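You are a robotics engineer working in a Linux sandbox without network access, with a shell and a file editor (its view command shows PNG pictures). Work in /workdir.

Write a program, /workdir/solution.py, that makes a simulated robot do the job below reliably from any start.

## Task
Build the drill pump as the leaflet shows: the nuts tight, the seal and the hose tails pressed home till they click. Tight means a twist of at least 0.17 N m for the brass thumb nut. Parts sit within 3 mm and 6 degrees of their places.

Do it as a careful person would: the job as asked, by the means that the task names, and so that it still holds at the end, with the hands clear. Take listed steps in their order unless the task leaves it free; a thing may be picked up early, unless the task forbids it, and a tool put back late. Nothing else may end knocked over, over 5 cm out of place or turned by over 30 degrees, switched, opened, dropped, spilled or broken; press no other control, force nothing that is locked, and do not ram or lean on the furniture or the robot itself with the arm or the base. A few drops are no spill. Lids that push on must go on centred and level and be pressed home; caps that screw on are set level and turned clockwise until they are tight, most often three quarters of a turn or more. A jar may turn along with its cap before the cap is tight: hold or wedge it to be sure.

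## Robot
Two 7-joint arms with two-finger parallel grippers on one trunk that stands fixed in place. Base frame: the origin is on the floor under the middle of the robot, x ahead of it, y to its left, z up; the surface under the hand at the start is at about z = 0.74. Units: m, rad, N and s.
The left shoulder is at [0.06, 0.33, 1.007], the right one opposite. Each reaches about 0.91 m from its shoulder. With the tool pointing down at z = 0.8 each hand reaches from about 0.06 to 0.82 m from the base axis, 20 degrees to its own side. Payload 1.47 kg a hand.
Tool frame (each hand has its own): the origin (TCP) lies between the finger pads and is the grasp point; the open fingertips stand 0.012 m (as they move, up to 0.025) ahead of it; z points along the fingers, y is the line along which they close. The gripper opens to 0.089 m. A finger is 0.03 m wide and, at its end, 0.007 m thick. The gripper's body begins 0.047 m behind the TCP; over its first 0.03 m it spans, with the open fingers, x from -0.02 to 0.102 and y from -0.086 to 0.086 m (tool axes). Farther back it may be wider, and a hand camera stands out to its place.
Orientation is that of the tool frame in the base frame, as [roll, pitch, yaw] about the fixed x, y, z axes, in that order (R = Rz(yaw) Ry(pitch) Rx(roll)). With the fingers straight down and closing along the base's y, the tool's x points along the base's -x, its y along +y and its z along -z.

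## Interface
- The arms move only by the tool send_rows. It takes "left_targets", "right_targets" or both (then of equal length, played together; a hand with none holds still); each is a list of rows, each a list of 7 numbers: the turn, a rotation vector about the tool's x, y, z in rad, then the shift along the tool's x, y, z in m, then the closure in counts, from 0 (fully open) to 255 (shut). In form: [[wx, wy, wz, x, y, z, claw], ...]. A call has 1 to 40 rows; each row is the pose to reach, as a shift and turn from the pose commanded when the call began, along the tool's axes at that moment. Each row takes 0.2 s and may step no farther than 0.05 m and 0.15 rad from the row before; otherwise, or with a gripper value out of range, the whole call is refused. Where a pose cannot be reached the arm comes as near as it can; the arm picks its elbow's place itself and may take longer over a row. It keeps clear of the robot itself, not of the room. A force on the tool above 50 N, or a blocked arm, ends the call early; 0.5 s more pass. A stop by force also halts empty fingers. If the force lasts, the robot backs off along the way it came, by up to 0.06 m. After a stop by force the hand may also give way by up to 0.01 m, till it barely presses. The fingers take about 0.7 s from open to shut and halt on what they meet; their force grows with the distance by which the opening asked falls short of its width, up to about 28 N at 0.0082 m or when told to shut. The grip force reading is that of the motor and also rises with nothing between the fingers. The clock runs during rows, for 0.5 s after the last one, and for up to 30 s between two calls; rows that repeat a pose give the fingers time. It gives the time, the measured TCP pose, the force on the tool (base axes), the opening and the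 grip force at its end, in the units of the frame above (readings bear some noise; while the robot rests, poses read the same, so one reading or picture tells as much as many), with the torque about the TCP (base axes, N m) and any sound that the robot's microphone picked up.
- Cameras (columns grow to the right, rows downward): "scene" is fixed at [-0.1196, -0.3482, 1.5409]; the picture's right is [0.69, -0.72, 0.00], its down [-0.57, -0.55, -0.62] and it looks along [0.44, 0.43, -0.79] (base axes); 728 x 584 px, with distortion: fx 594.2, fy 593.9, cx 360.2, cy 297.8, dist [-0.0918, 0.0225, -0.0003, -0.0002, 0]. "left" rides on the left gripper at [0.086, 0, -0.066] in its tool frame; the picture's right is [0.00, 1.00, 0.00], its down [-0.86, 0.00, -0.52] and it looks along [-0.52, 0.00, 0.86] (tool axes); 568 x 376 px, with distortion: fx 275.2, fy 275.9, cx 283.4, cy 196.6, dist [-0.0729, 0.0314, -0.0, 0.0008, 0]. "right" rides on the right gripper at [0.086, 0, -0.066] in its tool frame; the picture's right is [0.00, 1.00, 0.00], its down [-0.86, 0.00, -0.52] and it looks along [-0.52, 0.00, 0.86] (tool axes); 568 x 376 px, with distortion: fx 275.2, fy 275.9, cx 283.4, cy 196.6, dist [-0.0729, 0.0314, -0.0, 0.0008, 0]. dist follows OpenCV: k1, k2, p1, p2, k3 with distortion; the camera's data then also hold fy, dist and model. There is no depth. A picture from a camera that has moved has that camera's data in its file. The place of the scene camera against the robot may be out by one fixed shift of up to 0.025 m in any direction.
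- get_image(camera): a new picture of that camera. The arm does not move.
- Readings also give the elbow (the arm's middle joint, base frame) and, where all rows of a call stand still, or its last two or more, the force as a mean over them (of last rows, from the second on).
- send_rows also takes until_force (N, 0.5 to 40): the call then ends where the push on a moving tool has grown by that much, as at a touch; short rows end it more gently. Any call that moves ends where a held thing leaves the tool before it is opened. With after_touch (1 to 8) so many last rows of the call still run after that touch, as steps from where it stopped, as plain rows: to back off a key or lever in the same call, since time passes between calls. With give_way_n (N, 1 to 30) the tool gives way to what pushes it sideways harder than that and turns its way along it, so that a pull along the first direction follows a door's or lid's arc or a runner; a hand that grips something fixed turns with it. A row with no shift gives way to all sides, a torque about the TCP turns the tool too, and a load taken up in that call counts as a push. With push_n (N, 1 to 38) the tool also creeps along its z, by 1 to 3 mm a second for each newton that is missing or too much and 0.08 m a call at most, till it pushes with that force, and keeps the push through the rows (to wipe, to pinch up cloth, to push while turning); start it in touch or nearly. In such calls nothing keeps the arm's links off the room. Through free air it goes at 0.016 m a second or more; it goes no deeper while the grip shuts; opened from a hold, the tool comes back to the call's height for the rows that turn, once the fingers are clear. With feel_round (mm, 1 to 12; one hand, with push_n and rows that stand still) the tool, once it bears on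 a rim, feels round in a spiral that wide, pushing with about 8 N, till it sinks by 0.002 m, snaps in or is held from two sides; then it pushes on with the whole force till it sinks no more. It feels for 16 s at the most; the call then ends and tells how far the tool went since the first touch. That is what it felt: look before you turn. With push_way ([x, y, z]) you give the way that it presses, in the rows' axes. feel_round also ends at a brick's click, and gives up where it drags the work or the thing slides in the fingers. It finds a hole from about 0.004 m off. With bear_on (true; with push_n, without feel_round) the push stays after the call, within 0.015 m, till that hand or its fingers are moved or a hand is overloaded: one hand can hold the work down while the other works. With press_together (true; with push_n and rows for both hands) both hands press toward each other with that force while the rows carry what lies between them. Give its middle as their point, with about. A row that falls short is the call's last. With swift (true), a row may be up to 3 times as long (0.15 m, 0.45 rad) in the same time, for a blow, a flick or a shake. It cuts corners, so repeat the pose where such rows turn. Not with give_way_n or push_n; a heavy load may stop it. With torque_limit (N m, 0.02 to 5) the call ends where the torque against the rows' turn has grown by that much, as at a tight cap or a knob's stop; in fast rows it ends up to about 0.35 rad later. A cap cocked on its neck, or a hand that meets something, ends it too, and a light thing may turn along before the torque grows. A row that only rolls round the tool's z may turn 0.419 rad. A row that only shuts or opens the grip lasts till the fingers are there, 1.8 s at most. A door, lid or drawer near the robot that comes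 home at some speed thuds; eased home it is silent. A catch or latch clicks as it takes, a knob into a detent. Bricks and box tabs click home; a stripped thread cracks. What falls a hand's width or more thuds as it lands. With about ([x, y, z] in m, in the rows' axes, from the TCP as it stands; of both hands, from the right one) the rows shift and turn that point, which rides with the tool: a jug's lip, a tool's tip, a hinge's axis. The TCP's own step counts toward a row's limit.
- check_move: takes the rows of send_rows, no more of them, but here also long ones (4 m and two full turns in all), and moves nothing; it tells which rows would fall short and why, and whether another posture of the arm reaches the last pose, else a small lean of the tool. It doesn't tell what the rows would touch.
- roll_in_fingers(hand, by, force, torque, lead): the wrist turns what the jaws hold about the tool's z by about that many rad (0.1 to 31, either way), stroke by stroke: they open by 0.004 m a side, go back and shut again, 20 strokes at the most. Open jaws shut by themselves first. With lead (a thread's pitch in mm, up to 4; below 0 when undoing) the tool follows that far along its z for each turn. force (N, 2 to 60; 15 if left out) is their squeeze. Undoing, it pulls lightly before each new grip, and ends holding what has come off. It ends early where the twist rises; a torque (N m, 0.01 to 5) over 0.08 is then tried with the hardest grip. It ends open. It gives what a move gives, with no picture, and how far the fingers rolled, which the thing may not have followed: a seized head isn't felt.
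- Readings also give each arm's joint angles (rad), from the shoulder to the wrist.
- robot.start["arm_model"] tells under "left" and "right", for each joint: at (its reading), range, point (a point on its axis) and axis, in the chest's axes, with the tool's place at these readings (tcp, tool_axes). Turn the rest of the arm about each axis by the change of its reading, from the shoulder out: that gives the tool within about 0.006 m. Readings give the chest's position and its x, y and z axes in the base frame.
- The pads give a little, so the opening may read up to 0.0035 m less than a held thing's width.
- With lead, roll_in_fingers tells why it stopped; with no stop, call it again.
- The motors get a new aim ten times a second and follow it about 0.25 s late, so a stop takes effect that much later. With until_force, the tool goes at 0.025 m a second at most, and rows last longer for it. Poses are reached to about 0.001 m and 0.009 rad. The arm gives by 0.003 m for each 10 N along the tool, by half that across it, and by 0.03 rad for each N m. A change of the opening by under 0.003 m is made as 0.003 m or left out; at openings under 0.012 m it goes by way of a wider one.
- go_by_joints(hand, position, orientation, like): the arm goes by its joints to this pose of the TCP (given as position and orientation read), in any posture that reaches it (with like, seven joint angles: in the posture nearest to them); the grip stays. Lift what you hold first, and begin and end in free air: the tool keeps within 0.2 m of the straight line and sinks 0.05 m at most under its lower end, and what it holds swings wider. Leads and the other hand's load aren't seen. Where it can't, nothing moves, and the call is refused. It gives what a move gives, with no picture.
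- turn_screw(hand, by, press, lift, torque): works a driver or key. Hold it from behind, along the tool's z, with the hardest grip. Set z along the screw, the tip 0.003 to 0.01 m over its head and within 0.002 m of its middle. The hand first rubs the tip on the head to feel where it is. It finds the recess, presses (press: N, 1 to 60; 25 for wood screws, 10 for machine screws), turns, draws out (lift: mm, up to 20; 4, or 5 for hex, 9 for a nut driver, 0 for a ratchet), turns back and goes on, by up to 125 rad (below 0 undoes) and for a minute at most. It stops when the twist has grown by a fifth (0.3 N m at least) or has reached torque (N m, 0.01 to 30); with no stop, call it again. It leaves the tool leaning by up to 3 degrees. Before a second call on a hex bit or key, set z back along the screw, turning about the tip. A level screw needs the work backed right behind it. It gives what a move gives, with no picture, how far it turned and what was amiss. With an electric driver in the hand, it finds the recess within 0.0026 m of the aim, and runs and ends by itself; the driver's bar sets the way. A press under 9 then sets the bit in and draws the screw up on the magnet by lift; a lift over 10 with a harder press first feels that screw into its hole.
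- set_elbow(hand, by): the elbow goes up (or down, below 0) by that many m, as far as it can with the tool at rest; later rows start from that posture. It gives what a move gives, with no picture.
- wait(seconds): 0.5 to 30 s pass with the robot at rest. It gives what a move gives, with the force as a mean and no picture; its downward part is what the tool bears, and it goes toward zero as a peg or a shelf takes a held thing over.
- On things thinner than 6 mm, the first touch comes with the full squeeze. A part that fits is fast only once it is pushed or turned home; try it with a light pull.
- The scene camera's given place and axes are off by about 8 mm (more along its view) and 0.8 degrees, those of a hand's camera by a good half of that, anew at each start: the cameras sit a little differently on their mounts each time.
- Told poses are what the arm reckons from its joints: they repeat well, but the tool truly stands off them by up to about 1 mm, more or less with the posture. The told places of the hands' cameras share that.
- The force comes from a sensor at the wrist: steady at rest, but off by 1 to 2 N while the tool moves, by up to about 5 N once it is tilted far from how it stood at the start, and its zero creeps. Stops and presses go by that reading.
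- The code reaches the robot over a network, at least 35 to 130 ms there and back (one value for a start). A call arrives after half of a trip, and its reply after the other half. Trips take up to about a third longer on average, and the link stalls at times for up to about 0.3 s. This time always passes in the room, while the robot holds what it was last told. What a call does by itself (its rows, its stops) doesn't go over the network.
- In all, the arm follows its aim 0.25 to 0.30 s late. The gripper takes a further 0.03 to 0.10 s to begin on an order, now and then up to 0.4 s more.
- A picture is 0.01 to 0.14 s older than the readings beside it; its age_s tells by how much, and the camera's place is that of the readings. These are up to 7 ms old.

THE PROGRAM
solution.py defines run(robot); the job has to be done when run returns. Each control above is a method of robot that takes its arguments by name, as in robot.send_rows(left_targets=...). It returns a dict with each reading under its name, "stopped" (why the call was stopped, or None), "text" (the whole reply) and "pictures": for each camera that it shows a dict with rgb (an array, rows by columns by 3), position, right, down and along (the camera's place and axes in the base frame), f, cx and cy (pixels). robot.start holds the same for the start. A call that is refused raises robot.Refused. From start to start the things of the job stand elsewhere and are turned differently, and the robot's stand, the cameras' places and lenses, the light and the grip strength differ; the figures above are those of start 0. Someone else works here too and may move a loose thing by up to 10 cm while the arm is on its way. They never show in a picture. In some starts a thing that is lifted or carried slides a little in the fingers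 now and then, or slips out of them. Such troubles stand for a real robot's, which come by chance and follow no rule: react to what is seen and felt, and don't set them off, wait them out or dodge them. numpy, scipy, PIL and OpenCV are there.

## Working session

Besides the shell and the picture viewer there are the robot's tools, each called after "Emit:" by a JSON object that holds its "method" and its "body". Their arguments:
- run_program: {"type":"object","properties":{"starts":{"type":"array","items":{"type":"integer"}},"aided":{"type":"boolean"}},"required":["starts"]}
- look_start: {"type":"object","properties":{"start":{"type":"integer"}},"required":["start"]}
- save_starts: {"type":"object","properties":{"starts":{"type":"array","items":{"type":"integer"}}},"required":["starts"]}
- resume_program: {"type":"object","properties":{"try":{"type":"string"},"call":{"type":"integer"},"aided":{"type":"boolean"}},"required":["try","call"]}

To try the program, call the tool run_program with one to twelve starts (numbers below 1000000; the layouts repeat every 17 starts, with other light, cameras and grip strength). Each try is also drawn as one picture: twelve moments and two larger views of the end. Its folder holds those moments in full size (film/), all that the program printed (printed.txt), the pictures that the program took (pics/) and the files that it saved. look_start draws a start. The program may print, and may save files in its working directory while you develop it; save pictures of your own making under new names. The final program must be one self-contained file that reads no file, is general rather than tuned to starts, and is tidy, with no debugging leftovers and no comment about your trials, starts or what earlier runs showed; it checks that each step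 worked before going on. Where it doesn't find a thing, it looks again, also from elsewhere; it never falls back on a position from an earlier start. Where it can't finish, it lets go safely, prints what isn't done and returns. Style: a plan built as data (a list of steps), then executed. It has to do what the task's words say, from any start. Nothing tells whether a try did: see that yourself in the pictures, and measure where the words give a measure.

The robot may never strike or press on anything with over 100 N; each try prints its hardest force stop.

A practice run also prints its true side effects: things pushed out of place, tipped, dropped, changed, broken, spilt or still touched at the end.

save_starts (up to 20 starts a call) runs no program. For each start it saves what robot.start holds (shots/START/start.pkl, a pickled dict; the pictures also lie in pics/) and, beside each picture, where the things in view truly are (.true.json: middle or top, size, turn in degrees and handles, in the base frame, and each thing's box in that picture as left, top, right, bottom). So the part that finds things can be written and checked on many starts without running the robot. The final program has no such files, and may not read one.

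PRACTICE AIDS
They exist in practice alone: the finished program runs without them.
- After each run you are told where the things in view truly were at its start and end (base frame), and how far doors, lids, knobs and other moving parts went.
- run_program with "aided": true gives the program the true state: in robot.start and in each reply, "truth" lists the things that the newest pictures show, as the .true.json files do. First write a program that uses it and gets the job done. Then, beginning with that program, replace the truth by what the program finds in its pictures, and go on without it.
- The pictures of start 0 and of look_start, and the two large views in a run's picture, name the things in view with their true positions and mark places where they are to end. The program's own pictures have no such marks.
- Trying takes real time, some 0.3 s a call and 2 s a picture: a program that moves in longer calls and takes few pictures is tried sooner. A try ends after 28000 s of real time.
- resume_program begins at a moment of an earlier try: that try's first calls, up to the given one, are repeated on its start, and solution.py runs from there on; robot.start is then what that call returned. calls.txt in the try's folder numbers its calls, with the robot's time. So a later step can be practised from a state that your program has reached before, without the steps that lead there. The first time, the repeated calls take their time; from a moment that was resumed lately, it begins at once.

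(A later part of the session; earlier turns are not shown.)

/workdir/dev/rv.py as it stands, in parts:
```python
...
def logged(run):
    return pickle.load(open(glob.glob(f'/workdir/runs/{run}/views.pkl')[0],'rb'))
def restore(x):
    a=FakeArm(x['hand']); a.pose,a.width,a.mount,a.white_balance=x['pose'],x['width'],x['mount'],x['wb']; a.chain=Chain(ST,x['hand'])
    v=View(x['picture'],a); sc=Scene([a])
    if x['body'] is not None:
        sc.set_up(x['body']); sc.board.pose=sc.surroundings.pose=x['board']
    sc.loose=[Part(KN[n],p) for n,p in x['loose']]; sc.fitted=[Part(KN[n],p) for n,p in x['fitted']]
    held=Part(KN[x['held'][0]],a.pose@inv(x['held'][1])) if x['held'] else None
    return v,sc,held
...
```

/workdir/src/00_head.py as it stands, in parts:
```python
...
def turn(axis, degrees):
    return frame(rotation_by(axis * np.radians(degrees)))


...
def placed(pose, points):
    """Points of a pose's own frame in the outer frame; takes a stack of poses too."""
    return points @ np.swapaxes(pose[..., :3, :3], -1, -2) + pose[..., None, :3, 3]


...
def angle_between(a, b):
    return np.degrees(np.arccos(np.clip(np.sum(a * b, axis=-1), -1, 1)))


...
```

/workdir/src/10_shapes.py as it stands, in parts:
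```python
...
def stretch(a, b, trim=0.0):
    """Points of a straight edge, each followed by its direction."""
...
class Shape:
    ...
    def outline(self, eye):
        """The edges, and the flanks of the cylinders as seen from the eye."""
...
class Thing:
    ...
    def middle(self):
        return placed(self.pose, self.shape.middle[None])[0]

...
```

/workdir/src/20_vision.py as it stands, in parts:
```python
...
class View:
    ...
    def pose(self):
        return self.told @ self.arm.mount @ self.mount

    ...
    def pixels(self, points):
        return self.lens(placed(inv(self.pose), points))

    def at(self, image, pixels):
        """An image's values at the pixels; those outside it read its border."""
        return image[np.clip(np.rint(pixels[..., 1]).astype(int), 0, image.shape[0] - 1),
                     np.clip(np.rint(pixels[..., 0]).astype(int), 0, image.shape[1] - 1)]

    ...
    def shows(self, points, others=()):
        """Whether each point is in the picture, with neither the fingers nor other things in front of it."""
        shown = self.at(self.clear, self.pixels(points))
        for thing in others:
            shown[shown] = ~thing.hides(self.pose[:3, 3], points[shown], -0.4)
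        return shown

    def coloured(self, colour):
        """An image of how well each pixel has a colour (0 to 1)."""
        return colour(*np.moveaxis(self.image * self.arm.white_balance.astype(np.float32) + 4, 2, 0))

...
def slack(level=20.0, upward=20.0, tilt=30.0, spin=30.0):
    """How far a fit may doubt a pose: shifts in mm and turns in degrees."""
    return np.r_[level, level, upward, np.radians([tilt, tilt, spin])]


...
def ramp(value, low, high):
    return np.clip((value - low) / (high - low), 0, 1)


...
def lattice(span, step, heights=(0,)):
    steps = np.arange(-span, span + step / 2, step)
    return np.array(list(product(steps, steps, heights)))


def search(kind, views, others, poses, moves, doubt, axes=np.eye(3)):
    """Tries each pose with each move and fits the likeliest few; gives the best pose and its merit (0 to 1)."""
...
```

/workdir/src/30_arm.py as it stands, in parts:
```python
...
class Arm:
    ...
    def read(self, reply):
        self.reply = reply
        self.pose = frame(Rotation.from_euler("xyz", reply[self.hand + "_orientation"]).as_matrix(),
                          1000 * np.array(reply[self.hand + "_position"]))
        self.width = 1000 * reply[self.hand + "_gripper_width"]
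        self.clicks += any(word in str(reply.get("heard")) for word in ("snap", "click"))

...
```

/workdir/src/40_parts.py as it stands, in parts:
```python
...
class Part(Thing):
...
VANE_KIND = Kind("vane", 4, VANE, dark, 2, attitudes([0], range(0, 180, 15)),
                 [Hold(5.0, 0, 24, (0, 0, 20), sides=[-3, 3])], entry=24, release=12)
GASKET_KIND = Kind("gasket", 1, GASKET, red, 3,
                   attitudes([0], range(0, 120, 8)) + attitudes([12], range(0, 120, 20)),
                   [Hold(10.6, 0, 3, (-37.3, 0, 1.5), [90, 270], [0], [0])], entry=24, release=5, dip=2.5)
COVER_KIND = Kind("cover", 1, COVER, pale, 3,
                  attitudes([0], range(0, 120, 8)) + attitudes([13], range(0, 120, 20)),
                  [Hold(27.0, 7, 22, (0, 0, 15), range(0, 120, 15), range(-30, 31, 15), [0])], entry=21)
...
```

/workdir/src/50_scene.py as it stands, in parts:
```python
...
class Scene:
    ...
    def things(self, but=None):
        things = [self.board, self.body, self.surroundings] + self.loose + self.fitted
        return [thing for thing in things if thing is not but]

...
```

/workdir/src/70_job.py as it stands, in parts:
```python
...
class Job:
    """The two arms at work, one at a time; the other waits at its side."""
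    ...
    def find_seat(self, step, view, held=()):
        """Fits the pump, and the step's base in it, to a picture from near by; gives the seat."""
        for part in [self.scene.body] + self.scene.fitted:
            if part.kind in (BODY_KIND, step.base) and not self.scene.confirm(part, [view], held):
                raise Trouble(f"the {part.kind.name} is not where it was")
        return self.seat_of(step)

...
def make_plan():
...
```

```bash
cd /workdir && for s in 4 13 14; do echo START $s; grep "grip m\|left the tool\|^==\|TROUBLE in pick\|TROUBLE in insert" runs/025_start$s/log.txt | grep -v "no way\|TROUBLE in put_in\|TROUBLE in insert the [a-z]* arm did" | sed -e 's/^== \(.*\) (t.*/= \1/' -e 's/stopped in row.*/LEFT/' | cut -c1-120 | awk '/^=/{h=$0;next}{print substr(h,3,16) $0}' | grep -v "vane.*grip m"; done
```

```text
START 4
set the rotor in   v22 grip m0.64 slid[-0.7, 0.2, 1.4][-0.2, -1.9, 0.0] err[-0.9, 1.2, -0.4]
slide vane 2 int   t195 r  at [293.5, 185.1, 821.1] w0.0 F[-0.2, 0.0, -0.1] j3 0.194 LEFT
slide vane 2 int   TROUBLE in pick the right arm did not get through: LEFT
lay the gasket o   v72 grip m0.46 slid[1.6, -0.3, -2.1][-0.4, 0.9, -0.6] err[-1.9, 1.7, 2.9]
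set the cover on   v75 grip m0.14 slid[0.0, 0.0, 0.0][0.0, 0.0, 0.0] err[-0.9, 12.4, 0.2]
set nut 1 on its   v78 grip m0.42 slid[-3.7, -0.1, 4.4][-0.0, 2.7, 0.0] err[0.7, -3.0, -3.7]
set nut 2 on its   t615 r  at [297.1, 93.8, 813.9] w0.0 F[-0.3, 0.4, -0.6] j3 -0.138 LEFT
set nut 2 on its   TROUBLE in pick the right arm did not get through: LEFT
set nut 2 on its   v92 grip m0.54 slid[-2.6, -0.0, 1.7][0.0, -0.3, -0.0] err[-3.2, 1.5, -0.7]
set nut 3 on its   v106 grip m0.57 slid[-0.5, -0.1, 0.3][0.1, 1.8, -0.1] err[-0.8, -1.1, 0.6]
set the seal on    v109 grip m0.38 slid[1.7, -0.2, -2.0][0.0, 1.1, -0.0] err[-1.6, -2.1, 1.5]
set hose tail 1    v113 grip m0.61 slid[-4.0, 0.1, 7.5][-0.1, 4.9, 0.1] err[-5.7, -2.7, -1.1]
START 13
set the rotor in   TROUBLE in pick the rotor is not where it was
set the rotor in   v23 grip m0.63 slid[-1.3, -0.4, 2.0][-0.0, 0.8, -0.1] err[-0.8, -1.6, -0.8]
lay the gasket o   v38 grip m0.68 slid[0.4, 0.3, -1.1][0.3, 0.6, 0.5] err[-0.8, -1.9, 2.0]
set the cover on   v41 grip m0.54 slid[0.3, -0.4, -0.1][0.1, 0.1, -0.0] err[-10.5, 4.5, 0.7]
set nut 1 on its   v44 grip m0.40 slid[4.1, -0.0, -3.7][-0.0, 2.2, -0.0] err[3.8, -0.7, 4.3]
set nut 2 on its   v47 grip m0.38 slid[-0.0, 0.1, 0.8][0.0, -0.8, -0.0] err[0.7, -0.4, 0.0]
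set nut 3 on its   v50 grip m0.45 slid[-5.6, 0.1, 6.0][0.0, 2.0, -0.0] err[-6.3, -3.1, -4.7]
set the seal on    v53 grip m0.21 slid[0.0, 0.0, 0.0][0.0, -0.0, 0.0] err[0.9, -1.4, 0.2]
set the seal on    v54 grip m0.29 slid[0.0, 0.0, 0.0][0.0, -0.0, 0.0] err[0.2, -1.3, 0.2]
set hose tail 1    v58 grip m0.42 slid[2.1, -0.1, 3.9][-0.1, 8.9, -0.1] err[4.0, -2.2, 1.0]
set hose tail 1    v59 grip m0.50 slid[7.7, -0.1, -6.9][-0.1, 0.9, -0.1] err[2.8, -1.6, 7.3]
set hose tail 1    v60 grip m0.51 slid[1.4, -0.1, -3.5][-0.1, -2.3, -0.1] err[-0.8, 0.9, 10.9]
set hose tail 1    TROUBLE in insert the hose tail does not go in
set hose tail 1    v61 grip m0.17 slid[0.0, 0.0, 0.0][0.0, 0.0, -0.0] err[0.6, 8.5, 2.8]
set hose tail 1    v73 grip m0.44 slid[0.5, -0.2, 0.1][0.1, -1.9, -0.1] err[0.6, -0.7, 0.0]
set hose tail 2    v77 grip m0.29 slid[0.0, 0.0, 0.0][0.0, 0.0, -0.0] err[1.0, -1.0, 0.3]
set hose tail 2    v89 grip m0.35 slid[-5.2, -0.0, 2.8][-0.0, -4.1, -0.0] err[-0.1, -2.4, -5.6]
set hose tail 2    v90 grip m0.37 slid[7.3, -0.1, -2.1][-0.0, 4.8, -0.1] err[-0.5, -0.5, -0.5]
set hose tail 2    v91 grip m0.32 slid[0.0, 0.0, 0.0][-0.0, -0.0, -0.0] err[-1.2, -1.4, -1.9]
set hose tail 2    TROUBLE in insert the hose tail does not go in
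set hose tail 2    v92 grip m0.27 slid[0.0, 0.0, 0.0][-0.0, -0.0, -0.0] err[-0.4, 0.2, 0.3]
set hose tail 2    t1032 l  at [424.7, 19.6, 810.7] w0.0 F[0.0, 0.3, -0.3] j3 0.312 LEFT
set hose tail 2    TROUBLE in pick the left arm did not get through: LEFT
set hose tail 2    v135 grip m0.62 slid[-1.1, 0.1, 1.8][-0.0, -4.4, 0.0] err[0.1, -1.7, 0.8]
START 14
set the rotor in   v22 grip m0.68 slid[-0.5, -0.1, 0.5][0.1, -1.1, -0.2] err[-0.6, 0.8, -1.0]
lay the gasket o   TROUBLE in pick the fingers did not get the gasket
lay the gasket o   t446 l  at [482.0, -135.1, 816.8] w0.0 F[0.2, 0.3, 0.0] j3 0.372 LEFT
lay the gasket o   v61 grip m0.50 slid[1.2, -0.4, -1.6][-0.5, 1.0, -0.7] err[-1.5, 1.6, 2.3]
set the cover on   t543 l  at [529.4, 216.8, 866.4] w0.0 F[0.6, 0.3, 0.4] j3 -0.072 LEFT
set the cover on   v75 grip m0.60 slid[-0.4, 0.2, 1.9][0.0, 0.0, -0.7] err[-0.7, -12.4, 1.8]
set nut 1 on its   v78 grip m0.50 slid[1.4, 0.1, -2.0][-0.0, 0.2, 0.0] err[0.7, -1.0, 1.4]
set nut 2 on its   v81 grip m0.35 slid[-6.2, -0.1, 8.1][-0.0, 4.0, 0.0] err[-8.7, 4.2, -6.2]
set nut 3 on its   v84 grip m0.47 slid[-4.7, -0.2, 5.1][-0.1, 3.1, 0.0] err[-5.7, 2.9, -3.7]
set the seal on    v87 grip m0.35 slid[0.0, 0.0, 0.0][-0.0, 0.0, -0.0] err[0.4, 0.2, 0.5]
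set the seal on    v88 grip m0.59 slid[-0.7, -0.2, -0.2][-0.0, 1.6, 0.0] err[-0.1, 0.6, 0.5]
set hose tail 1    v92 grip m0.44 slid[1.2, -0.3, -1.6][0.1, 2.9, -0.1] err[-0.6, 2.9, 1.7]
set hose tail 1    v104 grip m0.38 slid[-4.6, -0.1, 4.8][-0.1, 4.5, 0.0] err[-4.2, 3.2, -2.9]
set hose tail 2    v108 grip m0.61 slid[-0.4, -0.2, 0.0][0.1, -1.7, -0.1] err[-0.8, 0.3, 0.9]
```

```bash
cd /workdir && D=25 Z=2.5 python dev/rv.py 025_start5 63 66 69 83 50 91
```

```text
(no output)
```

View /workdir/v/a.png

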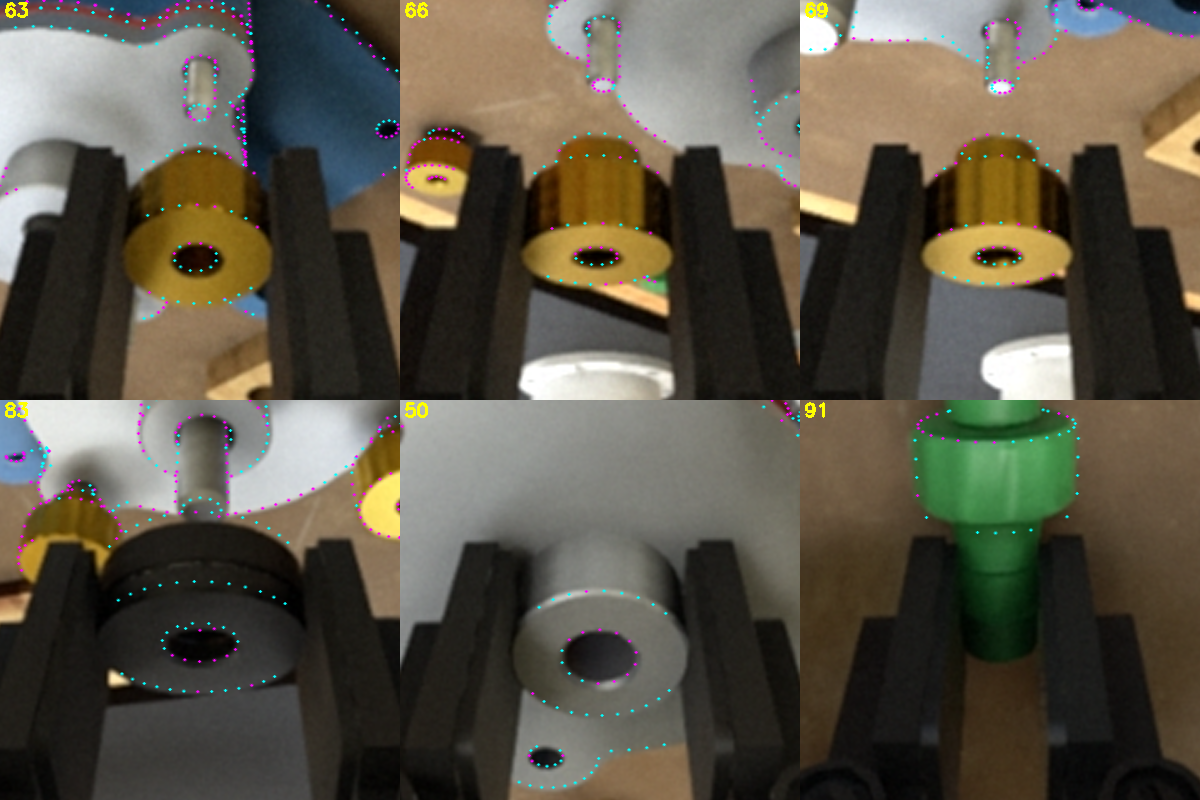

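```bash
cd /workdir && cat > dev/t_slide.py <<'E'
exec(open('/workdir/dev/rv.py').read())
def true_middle(x,part):
    T=[t for t in x['truth'] if part.kind.name in t['name']]
    if not T: return None,None
    t=min(T,key=lambda t:norm(1000*np.array(t['centre'])-part.middle)); c=1000*np.array(t['centre'])
    if part.kind in(COVER_KIND,GASKET_KIND):
        a=np.radians(t['yaw']+90); c=c-7*np.array([np.cos(a),np.sin(a),0])
    return c,t
def axis_middle(part):
    return placed(part.pose,np.array([[0,0,part.shape.middle[2]]]))[0]
if sys.argv[0].endswith('t_slide.py'):
  for run in sorted(glob.glob('/workdir/runs/'+sys.argv[1]+'*')):
    L=logged(run.split('/')[-1]); prev=None; line=''
    for n,x in enumerate(L):
        if x['held'] and not (n and L[n-1]['held']):
            v,sc,held=restore(x); c,t=true_middle(x,held)
            if c is None: continue
            d=x['pose'][:3,:3].T@(c-axis_middle(held)); tilt=angle_between(held.pose[:3,2],Z)
            if norm(d[[0,2]])>1.6 or abs(t['tilt']-tilt)>2.5: line+=f"v{n} {held.kind.name[-5:]} {np.round(d,1)} tilt {tilt:.0f}/{t['tilt']} g{np.round(-x['pose'][2,:3],1)}\n"
    print(run,'\n',line)
E
python dev/t_slide.py 025; grep -B3 -A1 "left the tool" runs/025_start{4,13,14}/log.txt | grep "pick \|confirm\|FORCE" | grep -v TROUBLE | cut -d/ -f2- | cut -c1-160
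```

```text
/workdir/runs/025_start13 
 v29 vane [ 1.  -0.3  1.6] tilt 0/0 g[0. 0. 1.]
v32 vane [-0.4 -1.3  2.2] tilt 0/0 g[0. 0. 1.]
v35 vane [-2.2 -0.2 -0.1] tilt 0/2 g[-0.  0.  1.]
v89  tail [ 0.8 -1.1  2. ] tilt 1/1 g[-0.9 -0.   0.5]

/workdir/runs/025_start14 
 v75 cover [-0.3 -0.6  3.8] tilt 0/1 g[0. 0. 1.]
v92  tail [0.3 0.3 1.6] tilt 0/4 g[0.7 0.  0.7]

/workdir/runs/025_start4 
 v106 b nut [-1.  -0.5  1.6] tilt 1/2 g[ 0.7 -0.   0.7]
v113  tail [-0.4  0.9  2.2] tilt 0/3 g[ 0.7 -0.   0.7]

/workdir/runs/025_start5 
 
025_start4/log.txt-  pick vane right cost7.1 final=True part [288.7, 184.7, 752.5] tilt0.0 yaw1.4 tooltilt 0>0
025_start4/log.txt-   v27 confirm vane True m0.40 moved[2.3, 0.2, -0.1][-0.0, -0.0, -3.1] err[1.0, -0.1, 0.4]
025_start4/log.txt-  pick thumb nut right cost2.5 final=True part [294.5, 89.1, 752.6] tilt0.0 yaw-150.5 tooltilt 15>15
025_start4/log.txt-   v80 confirm thumb nut True m0.71 moved[0.0, 0.1, -0.2][-0.0, -0.0, -0.0] err[-0.5, 0.2, 0.4]
025_start13/log.txt-  pick hose tail left cost9.2 final=True part [434.6, 74.6, 769.0] tilt100.5 yaw82.0 tooltilt 55>45
025_start13/log.txt-   v114 confirm hose tail True m0.48 moved[-0.6, -0.5, 0.6][1.5, -0.2, -0.1] err[0.0, -2.0, 0.3]
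025_start14/log.txt-   v49 confirm gasket True m0.76 moved[-1.7, -0.4, 0.3][0.1, 0.0, -0.2] err[-0.2, 0.6, 1.7]
025_start14/log.txt-  pick cover left cost3.7 final=True part [569.2, 328.7, 752.1] tilt0.0 yaw-78.7 tooltilt 0>0
025_start14/log.txt-   v63 confirm cover True m0.60 moved[0.7, -2.0, 0.9][-0.0, 0.0, 0.0] err[-1.8, -0.1, 0.9]
```

```bash
cd /workdir && cat > dev/t_seat.py <<'E'
exec(open('/workdir/dev/rv.py').read())
PL={s.words:s for s in make_plan()}
def grey(r,g,b): return ramp(b/r,0.7,0.9)
for run in sorted(glob.glob('/workdir/runs/'+sys.argv[1]+'*')):
    L=logged(run.split('/')[-1]); line=''
    for n,x in enumerate(L):
        if x['tag']=='put_in':
            v,sc,_=restore(x); st=PL[x['step']]; job=Job.__new__(Job); job.scene=sc
            seat=job.find_seat(st,v); k=st.kind
            pose,merit=search(k,[v],sc.things(),[seat],lattice(0,1,np.arange(-1,k.entry+8)),slack(0.4,2,2,1))
            d=(inv(seat)@pose)[:3,3]; part=Part(k,seat)
            T=[t for t in x['truth'] if k.name in t['name']]; e=min([1000*np.array(t['centre'])-part.middle for t in T],key=norm) if T else [99]*3
            cnt=len(v.outline(part,sc.things())[0]); ex=''
            if k is VANE_KIND:
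                g=[]
                for j in range(4):
                    p=placed(sc.fitted[0].pose@turn(Z,90*j),stretch((12,0,33),(27,0,33))[:,:3]); p=p[v.shows(p,sc.things())]
                    g.append('%d:%.1f'%(len(p),v.at(v.coloured(grey),v.pixels(p)).mean() if len(p) else 0))
                ex=' '.join(g)
            print(run[-2:],n,k.name[-5:],'m%.2f n%d'%(merit,cnt),np.round(d,1),'t%.0f'%angle_between(pose[:3,2],Z),'true',np.round(e).astype(int),ex)
E
python dev/t_seat.py 025
```

```text
13 24 rotor m0.74 n154 [ 0.   0.3 -0.5] t0 true [ 0  1 -1] 
13 27 vane m0.10 n20 [ 0.  -0.1 21. ] t1 true [-1  1  0] 6:1.0 6:0.0 0:0.0 6:0.0
13 30 vane m0.35 n22 [ 0.1 -0.3 21.2] t0 true [1 1 0] 6:0.0 6:0.9 6:0.0 0:0.0
13 33 vane m0.00 n0 [ 0. -0.  0.] t0 true [-1  1  0] 6:1.0 0:0.0 0:0.0 6:0.0
13 36 vane m0.34 n23 [ 0.1 -0.5 23.6] t2 true [0 0 0] 0:0.0 0:0.0 6:0.7 6:0.6
13 39 asket m0.74 n256 [0.1 0.1 1. ] t0 true [-10  -4   0] 
13 42 cover m0.67 n211 [-0.1 -0.5  0. ] t1 true [ 0  0 -1] 
13 45 b nut m0.75 n59 [-0.2 -0.1  0.3] t1 true [0 0 0] 
13 48 b nut m0.69 n63 [-0.1 -0.  -0.2] t0 true [0 1 0] 
13 51 b nut m0.02 n65 [ 0.  -0.  11.2] t0 true [19  7 -3] 
13 55 seal m0.71 n85 [ 0.2 -0.  -0.7] t1 true [ 0  1 -1] 
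13 74  tail m0.50 n86 [-0.1 -0.2 -1. ] t1 true [1 1 0] 
14 23 rotor m0.52 n159 [ 0.   0.2 -0.4] t0 true [-1 -1 -2] 
14 26 vane m0.14 n20 [ 0.   0.1 20. ] t0 true [ 0 -2 -1] 6:1.0 6:0.0 0:0.0 6:0.0
14 29 vane m0.13 n23 [ 0.   0.1 16.5] t0 true [0 2 0] 6:0.2 6:1.0 6:0.0 0:0.0
14 34 vane m0.00 n0 [ 0. -0. -1.] t0 true [ 8 -7 15] 0:0.0 0:0.0 0:0.0 6:0.0
14 48 vane m0.25 n23 [ 0.   0.5 19.3] t0 true [ 2 -3  0] 0:0.0 0:0.0 6:0.8 6:0.2
14 62 asket m0.74 n265 [0.4 0.1 0.9] t0 true [2 0 0] 
14 76 cover m0.70 n205 [0.2 0.1 1.3] t0 true [-9  6  0] 
14 79 b nut m0.73 n62 [0.1 0.2 0.2] t1 true [ 1  0 -1] 
14 82 b nut m0.02 n65 [ 0.   0.  11.4] t0 true [ 20 -10  -5] 
14 85 b nut m0.03 n64 [ 0.   0.1 15.3] t0 true [20 69 -4] 
14 89 seal m0.73 n82 [ 0.3  0.2 -0.6] t0 true [1 0 0] 
14 105  tail m0.57 n80 [ 0.2 -0.2 -1.2] t0 true [ 0  0 -1] 
14 109  tail m0.51 n85 [-0.5 -0.2 -0.9] t1 true [ 0  1 -1] 
t4 23 rotor m0.77 n162 [-0.2 -0.3 -0.7] t0 true [ 0  0 -2] 
t4 26 vane m0.01 n20 [-0.  -0.  -1.6] t0 true [ 0  0 -1] 6:1.0 6:0.0 0:0.0 6:0.0
t4 40 vane m0.10 n22 [ 0. -0. 17.] t1 true [ 1  1 -1] 6:0.0 6:1.0 6:0.0 0:0.0
t4 67 vane m0.34 n26 [ 0.1  0.  15. ] t0 true [-3  0 -1] 0:0.0 6:0.5 6:0.7 6:0.0
t4 70 vane m0.00 n0 [-0. -0.  1.] t0 true [ 1 -2  0] 0:0.0 0:0.0 0:0.0 0:0.0
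t4 73 asket m0.74 n252 [0.3 0.  0.9] t0 true [ 1  0 -1] 
t4 76 cover m0.64 n205 [ 0.2 -0.3  0.3] t1 true [-10  -6  -1] 
t4 79 b nut m0.03 n59 [-0.   0.   9.6] t0 true [-11  46 -49] 
t4 93 b nut m0.69 n63 [-0.   0.  -0.1] t0 true [ 0  0 -1] 
t4 107 b nut m0.71 n69 [-0.1  0.2 -0. ] t0 true [ 0  1 -1] 
t4 110 seal m0.68 n80 [ 0.4 -0.2 -0.5] t1 true [ 1  0 -1] 
t4 114  tail m0.34 n86 [0.5 0.5 7.1] t2 true [8 4 9] 
t5 13 rotor m0.68 n181 [-0.4  0.3 -1. ] t0 true [ 0  1 -2] 
t5 16 vane m0.01 n20 [-0.  -0.  -1.3] t0 true [ 0  1 -1] 6:1.0 6:0.0 0:0.0 6:0.0
t5 29 vane m0.05 n0 [0.  0.  2.5] t0 true [0 2 0] 0:0.0 0:0.0 6:0.0 6:0.0
t5 32 vane m0.13 n28 [ 0.   0.2 19.9] t2 true [ 1  1 -1] 0:0.0 6:0.7 6:0.8 6:0.0
t5 35 vane m0.33 n22 [ 0.  -0.7 24. ] t2 true [0 0 0] 0:0.0 0:0.0 6:0.9 6:0.8
t5 48 asket m0.71 n249 [-0.1  0.4  0.8] t0 true [-10   7  -1] 
t5 51 cover m0.40 n213 [-0.2  0.2  0.4] t0 true [ 1  1 -1] 
t5 64 b nut m0.06 n59 [ 0.1  0.  13.9] t0 true [ 58  22 -55] 
t5 67 b nut m0.71 n63 [-0.2  0.1  0.1] t1 true [ 0  1 -1] 
t5 70 b nut m0.72 n64 [-0.1  0.1  0.2] t1 true [ 0  0 -1] 
t5 84 seal m0.72 n80 [-0.   0.  -0.8] t1 true [ 0  1 -2] 
t5 88  tail m0.57 n86 [ 0.5 -0.  -1.5] t1 true [-1 -1 -1] 
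t5 94  tail m0.47 n84 [-0.6 -0.2 -1.2] t1 true [ 1  1 -1] 
```

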